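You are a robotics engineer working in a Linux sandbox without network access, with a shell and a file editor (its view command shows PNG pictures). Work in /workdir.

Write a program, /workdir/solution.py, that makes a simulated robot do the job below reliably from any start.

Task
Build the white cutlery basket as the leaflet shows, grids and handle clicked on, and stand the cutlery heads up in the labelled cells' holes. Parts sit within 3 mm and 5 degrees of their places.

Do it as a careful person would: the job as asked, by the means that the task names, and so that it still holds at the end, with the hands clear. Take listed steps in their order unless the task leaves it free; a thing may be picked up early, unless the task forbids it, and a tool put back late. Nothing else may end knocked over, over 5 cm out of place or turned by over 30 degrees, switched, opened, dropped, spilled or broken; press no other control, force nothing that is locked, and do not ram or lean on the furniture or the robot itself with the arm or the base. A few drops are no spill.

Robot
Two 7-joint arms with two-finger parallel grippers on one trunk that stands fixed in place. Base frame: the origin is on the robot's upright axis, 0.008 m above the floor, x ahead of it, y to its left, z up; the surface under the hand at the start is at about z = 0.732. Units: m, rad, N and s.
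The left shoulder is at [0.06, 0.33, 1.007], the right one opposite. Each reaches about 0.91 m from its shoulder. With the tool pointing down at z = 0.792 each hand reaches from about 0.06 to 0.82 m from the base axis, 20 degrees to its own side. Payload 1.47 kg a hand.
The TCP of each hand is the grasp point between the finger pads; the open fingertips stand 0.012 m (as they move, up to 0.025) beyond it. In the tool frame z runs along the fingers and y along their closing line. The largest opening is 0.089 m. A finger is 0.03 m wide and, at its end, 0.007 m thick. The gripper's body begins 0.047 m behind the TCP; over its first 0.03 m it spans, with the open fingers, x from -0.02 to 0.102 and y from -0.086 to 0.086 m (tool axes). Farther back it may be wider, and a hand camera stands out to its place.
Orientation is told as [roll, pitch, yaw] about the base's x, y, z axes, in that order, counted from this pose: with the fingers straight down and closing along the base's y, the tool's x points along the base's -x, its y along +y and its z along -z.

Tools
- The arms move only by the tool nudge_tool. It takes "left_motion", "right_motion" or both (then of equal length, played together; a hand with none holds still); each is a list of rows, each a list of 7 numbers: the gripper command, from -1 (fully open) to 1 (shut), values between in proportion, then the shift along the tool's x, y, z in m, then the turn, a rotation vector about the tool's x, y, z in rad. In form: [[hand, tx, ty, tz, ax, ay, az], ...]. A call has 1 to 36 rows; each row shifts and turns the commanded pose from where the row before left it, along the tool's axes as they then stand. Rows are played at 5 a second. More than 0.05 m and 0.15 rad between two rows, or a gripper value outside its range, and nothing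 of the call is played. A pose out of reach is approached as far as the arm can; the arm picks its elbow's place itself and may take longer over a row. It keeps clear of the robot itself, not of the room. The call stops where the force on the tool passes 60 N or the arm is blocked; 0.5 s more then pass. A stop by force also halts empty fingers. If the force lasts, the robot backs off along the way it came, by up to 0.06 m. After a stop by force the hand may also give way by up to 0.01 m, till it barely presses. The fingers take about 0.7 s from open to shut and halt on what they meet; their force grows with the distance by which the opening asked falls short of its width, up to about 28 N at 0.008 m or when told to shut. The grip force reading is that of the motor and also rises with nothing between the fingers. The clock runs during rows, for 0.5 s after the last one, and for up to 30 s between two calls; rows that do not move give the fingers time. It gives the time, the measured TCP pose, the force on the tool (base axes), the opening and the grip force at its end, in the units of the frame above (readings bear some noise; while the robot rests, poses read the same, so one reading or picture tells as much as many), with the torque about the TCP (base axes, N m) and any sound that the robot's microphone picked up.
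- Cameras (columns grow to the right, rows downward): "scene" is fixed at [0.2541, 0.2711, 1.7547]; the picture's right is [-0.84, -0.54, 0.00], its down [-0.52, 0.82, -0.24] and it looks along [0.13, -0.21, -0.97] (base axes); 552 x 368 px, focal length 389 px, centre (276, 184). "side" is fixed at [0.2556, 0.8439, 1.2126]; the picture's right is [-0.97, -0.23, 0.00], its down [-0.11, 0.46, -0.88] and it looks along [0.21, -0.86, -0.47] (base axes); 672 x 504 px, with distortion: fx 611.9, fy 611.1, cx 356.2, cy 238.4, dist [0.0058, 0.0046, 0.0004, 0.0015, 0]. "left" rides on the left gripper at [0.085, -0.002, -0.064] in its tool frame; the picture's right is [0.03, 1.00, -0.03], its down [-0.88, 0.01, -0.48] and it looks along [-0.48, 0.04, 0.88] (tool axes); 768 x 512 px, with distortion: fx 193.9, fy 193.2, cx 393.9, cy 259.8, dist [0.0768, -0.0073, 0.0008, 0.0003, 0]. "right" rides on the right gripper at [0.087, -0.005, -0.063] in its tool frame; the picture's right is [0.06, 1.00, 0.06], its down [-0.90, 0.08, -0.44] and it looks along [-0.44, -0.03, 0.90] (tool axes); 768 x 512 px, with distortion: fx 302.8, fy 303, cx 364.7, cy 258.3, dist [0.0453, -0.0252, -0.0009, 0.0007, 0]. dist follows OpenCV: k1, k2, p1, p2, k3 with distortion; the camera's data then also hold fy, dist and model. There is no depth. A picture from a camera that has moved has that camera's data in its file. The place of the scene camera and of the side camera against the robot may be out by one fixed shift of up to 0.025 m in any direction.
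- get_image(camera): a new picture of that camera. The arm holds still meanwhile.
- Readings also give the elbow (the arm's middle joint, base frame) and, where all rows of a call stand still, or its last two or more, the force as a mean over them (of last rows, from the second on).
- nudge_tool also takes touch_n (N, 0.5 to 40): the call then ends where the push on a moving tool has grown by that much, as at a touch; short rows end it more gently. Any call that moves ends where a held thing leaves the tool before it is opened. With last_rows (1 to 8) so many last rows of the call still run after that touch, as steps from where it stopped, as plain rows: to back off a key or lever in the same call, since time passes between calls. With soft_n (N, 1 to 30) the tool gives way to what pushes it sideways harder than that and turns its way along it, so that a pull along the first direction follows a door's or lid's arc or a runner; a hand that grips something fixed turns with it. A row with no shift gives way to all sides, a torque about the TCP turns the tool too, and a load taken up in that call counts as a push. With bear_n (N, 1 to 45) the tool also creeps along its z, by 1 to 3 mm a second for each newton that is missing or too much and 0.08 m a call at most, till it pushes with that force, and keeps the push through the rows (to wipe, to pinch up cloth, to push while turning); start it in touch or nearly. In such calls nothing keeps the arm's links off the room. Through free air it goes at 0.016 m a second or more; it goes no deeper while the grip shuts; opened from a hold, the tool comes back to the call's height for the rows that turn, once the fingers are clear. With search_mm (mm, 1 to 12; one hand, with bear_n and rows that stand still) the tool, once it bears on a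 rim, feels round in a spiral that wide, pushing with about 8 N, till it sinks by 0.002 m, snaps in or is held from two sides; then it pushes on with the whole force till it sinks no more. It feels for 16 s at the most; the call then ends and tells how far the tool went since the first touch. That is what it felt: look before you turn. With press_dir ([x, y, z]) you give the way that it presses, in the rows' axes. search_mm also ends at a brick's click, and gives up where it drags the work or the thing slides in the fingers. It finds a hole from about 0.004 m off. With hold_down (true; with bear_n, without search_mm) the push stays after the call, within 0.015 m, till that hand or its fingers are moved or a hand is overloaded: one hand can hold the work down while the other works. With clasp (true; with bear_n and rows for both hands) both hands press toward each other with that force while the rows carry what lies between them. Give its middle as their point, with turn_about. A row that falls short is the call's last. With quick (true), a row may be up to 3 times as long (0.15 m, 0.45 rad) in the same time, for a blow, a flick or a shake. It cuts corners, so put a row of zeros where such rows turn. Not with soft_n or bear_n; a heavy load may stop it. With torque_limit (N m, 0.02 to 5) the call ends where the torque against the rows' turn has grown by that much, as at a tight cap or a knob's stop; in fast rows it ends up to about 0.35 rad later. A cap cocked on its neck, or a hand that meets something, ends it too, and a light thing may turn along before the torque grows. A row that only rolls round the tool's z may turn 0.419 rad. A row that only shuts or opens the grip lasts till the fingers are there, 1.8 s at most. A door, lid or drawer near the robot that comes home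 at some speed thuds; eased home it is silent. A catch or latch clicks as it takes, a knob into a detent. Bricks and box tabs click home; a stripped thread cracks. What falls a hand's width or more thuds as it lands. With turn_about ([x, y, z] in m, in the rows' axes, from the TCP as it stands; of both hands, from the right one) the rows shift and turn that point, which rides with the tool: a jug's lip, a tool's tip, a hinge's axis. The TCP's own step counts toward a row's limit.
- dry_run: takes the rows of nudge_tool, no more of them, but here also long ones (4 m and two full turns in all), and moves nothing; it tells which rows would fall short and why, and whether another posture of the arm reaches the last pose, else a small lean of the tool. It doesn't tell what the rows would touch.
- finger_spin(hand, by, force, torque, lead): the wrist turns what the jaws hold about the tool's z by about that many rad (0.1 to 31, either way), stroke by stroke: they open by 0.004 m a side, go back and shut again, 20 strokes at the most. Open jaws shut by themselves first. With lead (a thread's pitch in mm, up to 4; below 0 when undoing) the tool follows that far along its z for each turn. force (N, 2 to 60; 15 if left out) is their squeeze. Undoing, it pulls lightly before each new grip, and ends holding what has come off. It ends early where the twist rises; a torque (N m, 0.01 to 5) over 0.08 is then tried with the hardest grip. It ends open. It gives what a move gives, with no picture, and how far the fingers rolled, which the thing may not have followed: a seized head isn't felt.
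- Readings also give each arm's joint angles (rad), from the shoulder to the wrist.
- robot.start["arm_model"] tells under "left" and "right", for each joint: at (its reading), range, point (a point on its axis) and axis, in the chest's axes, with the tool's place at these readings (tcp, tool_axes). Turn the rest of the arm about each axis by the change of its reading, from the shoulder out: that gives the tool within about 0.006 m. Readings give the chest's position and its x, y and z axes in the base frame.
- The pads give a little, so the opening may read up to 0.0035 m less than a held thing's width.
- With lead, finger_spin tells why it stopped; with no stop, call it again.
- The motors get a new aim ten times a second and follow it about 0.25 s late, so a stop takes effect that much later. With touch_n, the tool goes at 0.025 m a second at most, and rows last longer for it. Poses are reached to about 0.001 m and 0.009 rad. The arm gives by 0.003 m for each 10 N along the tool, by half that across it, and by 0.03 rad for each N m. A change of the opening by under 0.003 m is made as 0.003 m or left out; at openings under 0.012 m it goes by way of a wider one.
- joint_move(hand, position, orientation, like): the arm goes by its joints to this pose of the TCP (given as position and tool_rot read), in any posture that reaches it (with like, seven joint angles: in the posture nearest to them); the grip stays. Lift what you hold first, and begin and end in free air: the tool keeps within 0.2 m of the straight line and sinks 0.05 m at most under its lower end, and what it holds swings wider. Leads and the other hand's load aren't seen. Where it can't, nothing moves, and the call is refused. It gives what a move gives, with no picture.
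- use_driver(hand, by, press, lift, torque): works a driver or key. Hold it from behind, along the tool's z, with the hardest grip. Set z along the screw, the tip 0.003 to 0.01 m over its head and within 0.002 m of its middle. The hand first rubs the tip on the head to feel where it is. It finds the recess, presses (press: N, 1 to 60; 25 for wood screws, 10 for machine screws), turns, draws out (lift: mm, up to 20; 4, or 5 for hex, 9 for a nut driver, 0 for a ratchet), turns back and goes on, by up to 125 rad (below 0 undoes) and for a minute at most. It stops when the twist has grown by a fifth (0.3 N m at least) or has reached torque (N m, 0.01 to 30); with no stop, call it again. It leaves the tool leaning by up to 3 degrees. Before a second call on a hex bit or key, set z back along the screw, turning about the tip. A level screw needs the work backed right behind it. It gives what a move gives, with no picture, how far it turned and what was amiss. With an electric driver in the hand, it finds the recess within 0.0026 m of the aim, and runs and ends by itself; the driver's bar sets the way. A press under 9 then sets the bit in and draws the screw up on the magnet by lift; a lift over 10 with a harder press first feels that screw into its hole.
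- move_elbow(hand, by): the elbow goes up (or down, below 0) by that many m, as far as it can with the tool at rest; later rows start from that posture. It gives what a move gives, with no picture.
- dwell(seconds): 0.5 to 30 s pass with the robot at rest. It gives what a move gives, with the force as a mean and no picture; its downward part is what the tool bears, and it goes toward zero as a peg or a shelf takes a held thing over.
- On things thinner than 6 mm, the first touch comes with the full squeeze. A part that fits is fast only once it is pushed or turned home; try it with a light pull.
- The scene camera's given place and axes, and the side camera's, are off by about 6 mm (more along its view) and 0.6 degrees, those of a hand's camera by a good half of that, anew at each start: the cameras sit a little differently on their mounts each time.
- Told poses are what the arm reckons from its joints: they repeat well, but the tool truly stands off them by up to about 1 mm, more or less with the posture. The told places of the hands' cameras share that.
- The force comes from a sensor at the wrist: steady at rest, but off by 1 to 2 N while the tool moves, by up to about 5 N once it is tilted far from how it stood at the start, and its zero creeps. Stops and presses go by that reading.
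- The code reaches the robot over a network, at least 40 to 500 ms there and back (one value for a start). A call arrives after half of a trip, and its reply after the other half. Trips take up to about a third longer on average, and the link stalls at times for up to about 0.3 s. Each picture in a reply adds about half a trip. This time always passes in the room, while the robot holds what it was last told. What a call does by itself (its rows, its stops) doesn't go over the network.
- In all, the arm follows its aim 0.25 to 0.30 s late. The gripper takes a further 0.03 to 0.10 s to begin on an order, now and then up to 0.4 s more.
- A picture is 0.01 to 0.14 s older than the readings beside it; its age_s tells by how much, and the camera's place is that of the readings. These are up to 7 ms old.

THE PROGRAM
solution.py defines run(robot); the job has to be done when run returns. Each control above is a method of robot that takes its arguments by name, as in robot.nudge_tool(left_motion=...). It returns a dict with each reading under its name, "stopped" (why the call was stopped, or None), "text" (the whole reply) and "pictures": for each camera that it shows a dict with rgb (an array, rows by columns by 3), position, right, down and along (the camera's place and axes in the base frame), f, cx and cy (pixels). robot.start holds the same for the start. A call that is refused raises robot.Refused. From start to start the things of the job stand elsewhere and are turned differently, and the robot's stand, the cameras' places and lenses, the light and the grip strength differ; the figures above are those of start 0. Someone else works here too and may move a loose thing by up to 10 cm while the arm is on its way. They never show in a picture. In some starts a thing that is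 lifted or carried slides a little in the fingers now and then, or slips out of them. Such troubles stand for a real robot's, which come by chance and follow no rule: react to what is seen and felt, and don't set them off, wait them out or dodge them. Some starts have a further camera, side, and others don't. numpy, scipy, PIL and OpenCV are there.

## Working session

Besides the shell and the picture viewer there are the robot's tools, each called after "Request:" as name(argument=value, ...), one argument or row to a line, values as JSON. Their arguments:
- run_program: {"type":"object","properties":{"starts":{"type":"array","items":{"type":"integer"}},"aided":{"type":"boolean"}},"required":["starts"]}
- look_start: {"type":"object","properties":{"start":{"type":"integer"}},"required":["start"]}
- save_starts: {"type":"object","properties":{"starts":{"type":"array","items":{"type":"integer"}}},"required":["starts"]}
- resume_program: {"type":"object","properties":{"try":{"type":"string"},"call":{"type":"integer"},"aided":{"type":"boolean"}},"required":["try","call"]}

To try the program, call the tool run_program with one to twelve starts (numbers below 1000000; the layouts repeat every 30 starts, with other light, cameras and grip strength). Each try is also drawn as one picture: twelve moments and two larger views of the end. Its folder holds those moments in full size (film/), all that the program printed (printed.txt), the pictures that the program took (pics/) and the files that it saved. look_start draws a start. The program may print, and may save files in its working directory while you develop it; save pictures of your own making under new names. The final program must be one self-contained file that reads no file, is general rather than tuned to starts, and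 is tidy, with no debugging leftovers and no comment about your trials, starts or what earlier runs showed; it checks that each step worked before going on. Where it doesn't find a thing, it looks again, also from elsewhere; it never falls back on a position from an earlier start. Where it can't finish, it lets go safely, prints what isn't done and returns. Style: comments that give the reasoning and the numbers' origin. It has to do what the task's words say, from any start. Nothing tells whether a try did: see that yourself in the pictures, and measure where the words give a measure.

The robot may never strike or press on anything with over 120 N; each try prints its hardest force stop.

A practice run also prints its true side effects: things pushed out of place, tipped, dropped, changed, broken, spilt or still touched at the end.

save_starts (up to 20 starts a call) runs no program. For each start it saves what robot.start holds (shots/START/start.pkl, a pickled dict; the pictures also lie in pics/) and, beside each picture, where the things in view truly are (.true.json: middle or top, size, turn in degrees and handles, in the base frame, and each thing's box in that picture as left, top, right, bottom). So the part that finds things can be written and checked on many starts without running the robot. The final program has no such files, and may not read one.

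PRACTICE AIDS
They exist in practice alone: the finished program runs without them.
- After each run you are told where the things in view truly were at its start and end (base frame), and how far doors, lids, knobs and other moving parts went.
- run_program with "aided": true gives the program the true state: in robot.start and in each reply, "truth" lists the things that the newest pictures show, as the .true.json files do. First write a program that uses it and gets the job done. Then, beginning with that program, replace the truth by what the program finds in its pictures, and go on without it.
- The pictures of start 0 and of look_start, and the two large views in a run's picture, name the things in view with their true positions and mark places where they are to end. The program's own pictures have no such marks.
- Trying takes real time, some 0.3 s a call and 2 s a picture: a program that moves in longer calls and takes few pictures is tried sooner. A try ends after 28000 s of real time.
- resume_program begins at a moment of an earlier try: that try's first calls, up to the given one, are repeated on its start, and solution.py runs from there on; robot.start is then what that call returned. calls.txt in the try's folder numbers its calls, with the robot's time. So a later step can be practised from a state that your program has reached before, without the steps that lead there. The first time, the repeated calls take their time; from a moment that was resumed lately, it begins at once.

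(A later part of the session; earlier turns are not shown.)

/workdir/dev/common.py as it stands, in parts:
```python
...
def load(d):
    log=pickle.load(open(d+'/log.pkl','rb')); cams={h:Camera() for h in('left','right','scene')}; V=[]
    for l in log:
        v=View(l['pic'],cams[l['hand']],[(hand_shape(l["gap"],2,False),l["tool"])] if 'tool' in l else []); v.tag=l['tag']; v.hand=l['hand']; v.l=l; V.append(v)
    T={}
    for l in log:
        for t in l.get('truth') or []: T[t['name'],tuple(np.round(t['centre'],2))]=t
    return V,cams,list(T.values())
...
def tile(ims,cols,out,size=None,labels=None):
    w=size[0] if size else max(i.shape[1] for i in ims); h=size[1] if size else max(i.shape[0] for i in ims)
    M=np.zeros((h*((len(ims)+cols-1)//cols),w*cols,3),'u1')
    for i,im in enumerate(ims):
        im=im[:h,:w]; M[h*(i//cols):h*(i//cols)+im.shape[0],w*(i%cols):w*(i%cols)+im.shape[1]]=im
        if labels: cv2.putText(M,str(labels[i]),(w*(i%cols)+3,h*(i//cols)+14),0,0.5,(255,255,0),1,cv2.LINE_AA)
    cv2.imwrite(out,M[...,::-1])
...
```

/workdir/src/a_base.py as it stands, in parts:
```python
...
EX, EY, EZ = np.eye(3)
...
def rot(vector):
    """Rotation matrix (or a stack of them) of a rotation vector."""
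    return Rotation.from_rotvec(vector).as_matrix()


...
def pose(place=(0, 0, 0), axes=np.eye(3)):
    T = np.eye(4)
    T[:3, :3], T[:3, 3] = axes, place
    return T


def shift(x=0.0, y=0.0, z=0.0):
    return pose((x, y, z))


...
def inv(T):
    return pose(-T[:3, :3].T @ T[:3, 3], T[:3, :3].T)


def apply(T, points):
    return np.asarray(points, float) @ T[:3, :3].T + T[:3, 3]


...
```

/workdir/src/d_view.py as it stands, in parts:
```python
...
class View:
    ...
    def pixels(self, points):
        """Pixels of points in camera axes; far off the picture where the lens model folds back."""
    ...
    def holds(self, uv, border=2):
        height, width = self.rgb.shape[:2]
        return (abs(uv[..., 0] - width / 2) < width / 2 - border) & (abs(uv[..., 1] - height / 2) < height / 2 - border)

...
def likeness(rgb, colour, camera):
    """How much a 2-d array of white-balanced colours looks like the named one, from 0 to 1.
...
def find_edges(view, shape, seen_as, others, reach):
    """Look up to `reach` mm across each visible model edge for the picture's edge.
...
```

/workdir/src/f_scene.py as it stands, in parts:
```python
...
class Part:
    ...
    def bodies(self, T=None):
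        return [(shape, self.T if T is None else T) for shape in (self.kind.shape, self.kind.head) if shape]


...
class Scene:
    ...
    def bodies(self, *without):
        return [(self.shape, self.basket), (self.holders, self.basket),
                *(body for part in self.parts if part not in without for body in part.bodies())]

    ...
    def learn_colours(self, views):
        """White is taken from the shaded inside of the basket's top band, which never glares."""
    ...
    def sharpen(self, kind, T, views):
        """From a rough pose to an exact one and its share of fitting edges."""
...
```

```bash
        return T @ turn(EZ, np.arctan2(across[1], across[0])), share(counts)

    def sharpen(self, kind, T, views):
        """From a rough pose to an exact one and its share of fitting edges."""
        def fit(T, reaches):
            T, counts = fit_pose(kind.shape, T, views, others, reaches, [0.005] * 3 + [0.1] * 3, kind.middle)
            return T, share(counts)

        others, middle = self.bodies(), apply(T, kind.middle)
        seen = [view.shows(apply(T, kind.shape.skin[::5]), others).mean() / norm(view.T[:3, 3] - middle) ** 0.5
                for view in views]
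        views = [views[i] for i in np.argsort(seen)[-5:]]
        T, quality = fit(T, (8, 4, 2))
        if quality < 0.6 * FOUND:
            return T, quality
        # End over end, a grid or a round handle has almost the same outline: try both ways.
        ways = [T, T @ about(kind.middle, turn(EY, np.pi))]
        if not kind.head:
            return max((fit(way, (4, 2, 1.5)) for way in ways), key=lambda fit: fit[1])
        ways = [way @ turn(EZ, np.arctan2(way[2, 1], way[2, 0])) for way in ways]
        return max((self.fit_head(kind, way, views, others, (0, 0.6, -0.6)) for way in ways),
                   key=lambda fit: fit[1])[0], quality

    def search(self, views, wanted):
        """Look for the wanted numbers of parts ({kind: count}) on and around the board."""
        hull = Hull(views, self.basket @ shift(-0.27, -0.55, -0.014), (0.52, 1.13, 0.135))
        for kind, count in wanted.items():
            hull.fill(kind.shape.colour, self.bodies())
            fits = [self.sharpen(kind, T, views) for T in hull.guesses(kind)]
            for T, quality in sorted(fits, key=lambda fit: -fit[1]):
                core = apply(T, 0.8 * kind.shape.skin + 0.2 * kind.middle)
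                taken = any(np.mean(shape.distance(apply(inv(place), core)) < 2 * MM) > 0.25
                            for shape, place in self.bodies())
                if count and quality > FOUND and not taken:
                    self.parts.append(Part(kind, T))
                    count -= 1
E
sed -i 's/\[(hand_shape(l\[.gap.\]),l\[.tool.\])\]/[(hand_shape(l["gap"],2,False),l["tool"])]/' dev/common.py
cat > dev/t9.py <<'E'
exec(open('dev/common.py').read())
sh0=Scene.sharpen; Q=[]
def sh(self,kind,T,views):
    r=sh0(self,kind,T,views); Q.append((kind.name,r[1],r[0])); return r
Scene.sharpen=sh
for d in sorted(glob.glob('runs/007_*')):
    if sys.argv[1:] and d.split('start')[1] not in sys.argv[1:]: continue
    V,cams,T=load(d); t0=time.time(); Q.clear()
    sc,G=find_board([v for v in V if v.tag=='survey'],0.75)
    close=[v for v in V if v.tag in('y+','y-','front')]; far=[v for v in V if v.tag in('survey','cutlery','parts','parts2')]
    B,k,q=calibrate(close,far,G); t1=time.time()
    S=Scene(B,k); S.learn_colours(close+far); lab=S.read_labels(close)
    S.search(close+far,dict(zip(S.kinds,(2,3,1,2,2,2))))
    print(d,'%.2f k %.4f q %.2f t %.1f %.1f'%(sc,k,q,t1-t0,time.time()-t1),[y for _,y in lab],len(S.parts))
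    for kind in S.kinds:
        o=[]
        for p in S.parts:
            if p.kind is not kind: continue
            H=max(s.skin[:,2].max() for s,_ in p.bodies()); c=apply(p.T,[0,0,H/2]); t=min(T,key=lambda t:norm(c-t['centre'])); o.append('%s tilt%.0f/%d'%(((c-t['centre'])*1000).round(1),np.degrees(np.arccos(abs(p.T[2,:3]).max())),t.get('tilt',0)))
        print('  ',kind.name,*o,[int(100*q) for n,q,_ in Q if n==kind.name])
E
python dev/t9.py
```

```text
runs/007_start1 0.73 k 0.9755 q 0.98 t 6.3 34.6 [84.5, 0, -84.5] 8
   divider [45, 49, 47, 54, 34, 59, 52, 41, 52, 51, 53, 53]
   grid [-0.1 -0.2  0.1] tilt17/16 [ 0.6 -0.4 -0.6] tilt1/0 [92, 92, 30, 29, 92, 44, 36, 72, 28, 28, 23, 25]
   handle [28, 31, 32, 33, 28, 35, 17, 20, 27, 25, 21, 26]
   fork [-0.5 -0.7  0.9] tilt3/90 [ 0.6 -0.8  1.2] tilt3/90 [87, 88, 87, 86, 85, 85, 85, 88, 85, 85, 87, 87]
   spoon [0.2 0.1 1.4] tilt2/90 [ 0.8 -1.1  0.9] tilt2/90 [83, 84, 87, 86, 87, 87, 84, 84, 84, 86, 85, 84]
   teaspoon [-0.8  0.   1.5] tilt4/90 [-0.5 -0.8  1.1] tilt3/90 [78, 83, 78, 83, 78, 82, 77, 83, 79, 83, 78, 82]
runs/007_start11 0.58 k 1.0415 q 0.81 t 5.1 31.6 [84.5, 0, -84.5] 6
   divider [53, 4, 21, 29, 41, 30, 32, 27, 28, 31, 24, 36]
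   grid [25, 28, 25, 54, 27, 53, 46, 27, 45, 26, 34, 42]
   handle [ 1.   0.6 -0.6] tilt0/0 [49, 66, 30, 26, 31, 30, 35, 16, 20, 21, 19, 18]
   fork [-1.4  0.   0.6] tilt1/90 [-1.6  0.3  0.4] tilt3/90 [86, 87, 84, 90, 84, 84, 87, 84, 87, 87, 84, 84]
   spoon [-1.2 -0.1  0.5] tilt2/90 [-0.8  0.3  0.7] tilt2/90 [83, 83, 82, 83, 87, 86, 86, 86, 87, 85, 87, 85]
   teaspoon [-1.4  0.   0.3] tilt2/90 [41, 44, 38, 39, 78, 31, 43, 42, 29, 41, 39, 41]
runs/007_start18 0.77 k 0.9983 q 0.95 t 5.9 32.3 [84.5, 0, -84.5] 8
   divider [3, 6, 31, 34, 29, 8, 41, 32, 23, 11, 7, 23]
   grid [ 0.3 -0.3  0.9] tilt19/19 [ 0.3 -0.8  0.8] tilt0/0 [88, 78, 55, 78, 30, 34, 46, 30, 20, 13, 51, 25]
   handle [10, 30, 25, 33, 34, 15, 49, 24, 15, 24, 30, 15]
   fork [-2.2  0.5  1.6] tilt1/90 [-2.4  0.4  1.8] tilt1/90 [85, 86, 86, 87, 84, 85, 86, 85, 84, 83, 84, 75]
   spoon [-2.6  0.7  1.8] tilt2/90 [-0.6 -0.7  1.5] tilt3/90 [82, 81, 81, 84, 85, 83, 83, 85, 84, 85, 82, 83]
   teaspoon [-2.3  0.2  1.9] tilt5/90 [-2.2  0.3  1.5] tilt4/90 [73, 73, 80, 81, 80, 80, 74, 73, 80, 73, 80, 80]
runs/007_start24 0.72 k 1.0092 q 0.99 t 6.0 35.1 [84.5, 0, -84.5] 9
   divider [51, 54, 48, 53, 56, 59, 59, 44, 41, 57, 28, 44]
   grid [0.3 0.6 0.6] tilt0/0 [-0.6 -0.1  0.5] tilt1/0 [-0.7  0.2  0.4] tilt0/0 [34, 30, 25, 50, 27, 35, 66, 19, 25, 67, 30, 66]
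   handle [23, 32, 28, 38, 32, 35, 25, 19, 25, 33, 24, 30]
   fork [-1.3 -0.5  0.5] tilt1/90 [-1.4  0.3  0.8] tilt3/90 [90, 93, 89, 89, 87, 94, 87, 89, 87, 84, 86, 88]
   spoon [-1.1 -0.2  0.7] tilt2/90 [-2.   0.5  1.4] tilt3/90 [84, 88, 85, 90, 86, 88, 90, 86, 90, 90, 90, 67]
   teaspoon [-1.6  0.6  1.1] tilt3/90 [-1.5 -0.5  0.7] tilt3/90 [89, 82, 81, 88, 82, 81, 89, 84, 87, 66, 88, 88]
runs/007_start27 0.74 k 0.9721 q 0.98 t 5.7 32.1 [84.5, 0, -84.5] 9
   divider [26, 7, 6, 51, 6, 8, 3, 11, 16, 9, 6, 47]
   grid [-0.1 -0.  -1.5] tilt12/12 [ 0.3 -0.   0.1] tilt1/0 [20, 50, 55, 21, 47, 69, 54, 49, 69, 23, 69, 33]
   handle [-0.3 -0.2 -1.1] tilt0/0 [65, 58, 18, 26, 66, 20, 14, 22, 13, 16, 19, 21]
   fork [-1.  -0.5  0.9] tilt2/90 [-1.  -0.2  1.1] tilt5/90 [91, 78, 91, 77, 90, 91, 77, 77, 76, 78, 78, 79]
   spoon [-1.6  0.8  1.5] tilt2/90 [-0.3  0.   0.3] tilt3/90 [76, 76, 87, 77, 87, 75, 86, 76, 87, 86, 87, 75]
   teaspoon [-1.5  0.4  1.5] tilt3/90 [-0.7 -0.2  0.7] tilt3/90 [80, 69, 69, 80, 69, 68, 82, 81, 69, 81, 70, 61]
runs/007_start9 0.65 k 1.0343 q 0.96 t 5.8 32.4 [84.5, 0, -84.5] 8
   divider [ 6.5 -2.8 -9. ] tilt7/0 [-20.4  80.8  15. ] tilt30/0 [24, 45, 57, 32, 60, 66, 29, 62, 33, 29, 34, 60]
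   grid [46, 36, 29, 38, 9, 35, 12, 19, 31, 22, 23, 15]
   handle [44, 16, 50, 42, 45, 31, 11, 48, 20, 24, 50, 46]
   fork [-0.1  0.3 -0.1] tilt4/90 [-0.7  1.6  0.2] tilt1/90 [87, 87, 78, 87, 76, 76, 88, 87, 76, 76, 75, 86]
   spoon [-0.5  0.9 -0.5] tilt4/90 [-0.1  1.2 -0.1] tilt3/90 [76, 80, 82, 73, 81, 80, 81, 71, 73, 72, 73, 72]
   teaspoon [-0.3  1.6  0. ] tilt1/90 [-1.7  2.3  1.1] tilt2/90 [74, 74, 74, 74, 68, 72, 74, 72, 74, 74, 70, 71]
```

```bash
cd /workdir && cat >> dev/common.py <<'E'
def scene7(d):
    import os
    V,cams,T=load(d); close=[v for v in V if v.tag in('y+','y-','front')]; far=[v for v in V if v.tag in('survey','cutlery','parts','parts2')]
    B,k,fx,sh=pickle.load(open(d+'/cal2.pkl','rb'))
    for h in fx: cams[h].fix=fx[h]
    S=Scene(B,k); S.learn_colours(close+far); return S,close+far,T
def drawfit(v,shape,T,others,size=(250,250),pad=12,reach=1.5):
    M=inv(v.T)@T; e=find_edges(v,shape,M,others,reach); P=v.pixels(apply(M,e.points)); A=v.pixels(apply(M,shape.skin)); A=A[v.holds(A)]
    if not len(A): return np.zeros((size[1],size[0],3),'u1')
    lo=np.maximum(A.min(0)-pad,0).astype(int); hi=np.minimum(A.max(0)+pad,v.rgb.shape[1::-1]).astype(int); zoom=min(size[0]/(hi-lo)[0],size[1]/(hi-lo)[1])
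    im=cv2.resize(v.rgb[lo[1]:hi[1],lo[0]:hi[0]]*v.camera.gain,None,fx=zoom,fy=zoom,interpolation=cv2.INTER_CUBIC).clip(0,255).astype('u1')
    err=np.sum(P*e.normals,1)-e.places
    for p,a,w,r in zip((P-lo+0.5)*zoom-0.5,err,e.weights,e.reach): cv2.circle(im,(int(p[0]*16),int(p[1]*16)),18,(255,0,0) if w<=0.2 else (0,255,0) if abs(a)<r/2 else (255,0,255),-1,cv2.LINE_AA,4)
    return im
E
cat > dev/t10.py <<'E'
exec(open('dev/common.py').read())
ims=[]
for d in sorted(glob.glob('runs/007_*'))[:5]:
    S,V,T=scene7(d); vs=[v for v in V if v.tag in('parts','parts2')]; v=vs[1]; c=v.camera; print(c.gain,c.wood,c.table)
    im=cv2.GaussianBlur(v.rgb,(0,0),0.7)*c.gain
    ims.append(cv2.resize((np.stack([likeness(im,n,c) for n in('grey','teal','blue')],-1)*255).astype('u1')[:360,200:560],(250,250),interpolation=cv2.INTER_AREA))
    for kind,ws in zip(S.kinds[:3],(vs,vs[1:],vs)):
        t=[t for t in T if kind.name in t['name'] and t.get('tilt',0)<5]
        if not t: ims+=[np.zeros((250,250,3),'u1')]*len(ws); continue
        t=max(t,key=lambda t:t['centre'][1]); P=pose(t['centre'],rot(EZ*np.radians(t['yaw']+90)))@shift(z=-t['size'][2]/2)
        P2,q=S.sharpen(kind,P,V); print('  ',kind.name,round(q,2),(P2-P)[:3,3]*1000)
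        ims+=[drawfit(w,kind.shape,P2,S.bodies()) for w in ws]
tile(ims,6,'v/a.png',(250,250))
E
python dev/t10.py
```

```text
[0.97 0.98 1.05] [186.02 167.36 137.19] [83.27 99.8  90.89]
   divider 0.58 [ 1.58 -2.69 -0.57]
   grid 0.82 [ 0.63 -0.79 -0.43]
   handle 0.63 [ 1.2  -0.31  0.35]
[0.98 0.96 1.07] [168.24 159.17 132.18] [ 85.37 109.33 104.77]
   divider 0.31 [ 0.22  0.75 -3.85]
   grid 0.51 [ 0.6   0.37 -0.64]
   handle 0.65 [ 0.73  0.26 -1.57]
[0.95 1.   1.06] [164.88 147.92 122.57] [74.51 93.25 88.29]
   divider 0.52 [ 0.41  0.55 77.06]
   grid 0.68 [-0.42 -0.58  0.54]
   handle 0.63 [0.96 0.43 0.41]
[0.99 0.99 1.02] [149.34 131.54 107.26] [75.25 92.9  93.31]
   divider 0.42 [-0.48  2.13 72.61]
   grid 0.64 [-0.65  0.14  0.24]
   handle 0.51 [ -1.64  -3.06 179.61]
[0.96 0.99 1.05] [162.8  145.37 120.81] [ 90.51 110.31 101.3 ]
   divider 0.25 [ 4.85 -1.62 -1.96]
   grid 0.68 [ 0.59 -0.04 -0.29]
   handle 0.6 [-0.16 -0.36 -1.34]
```

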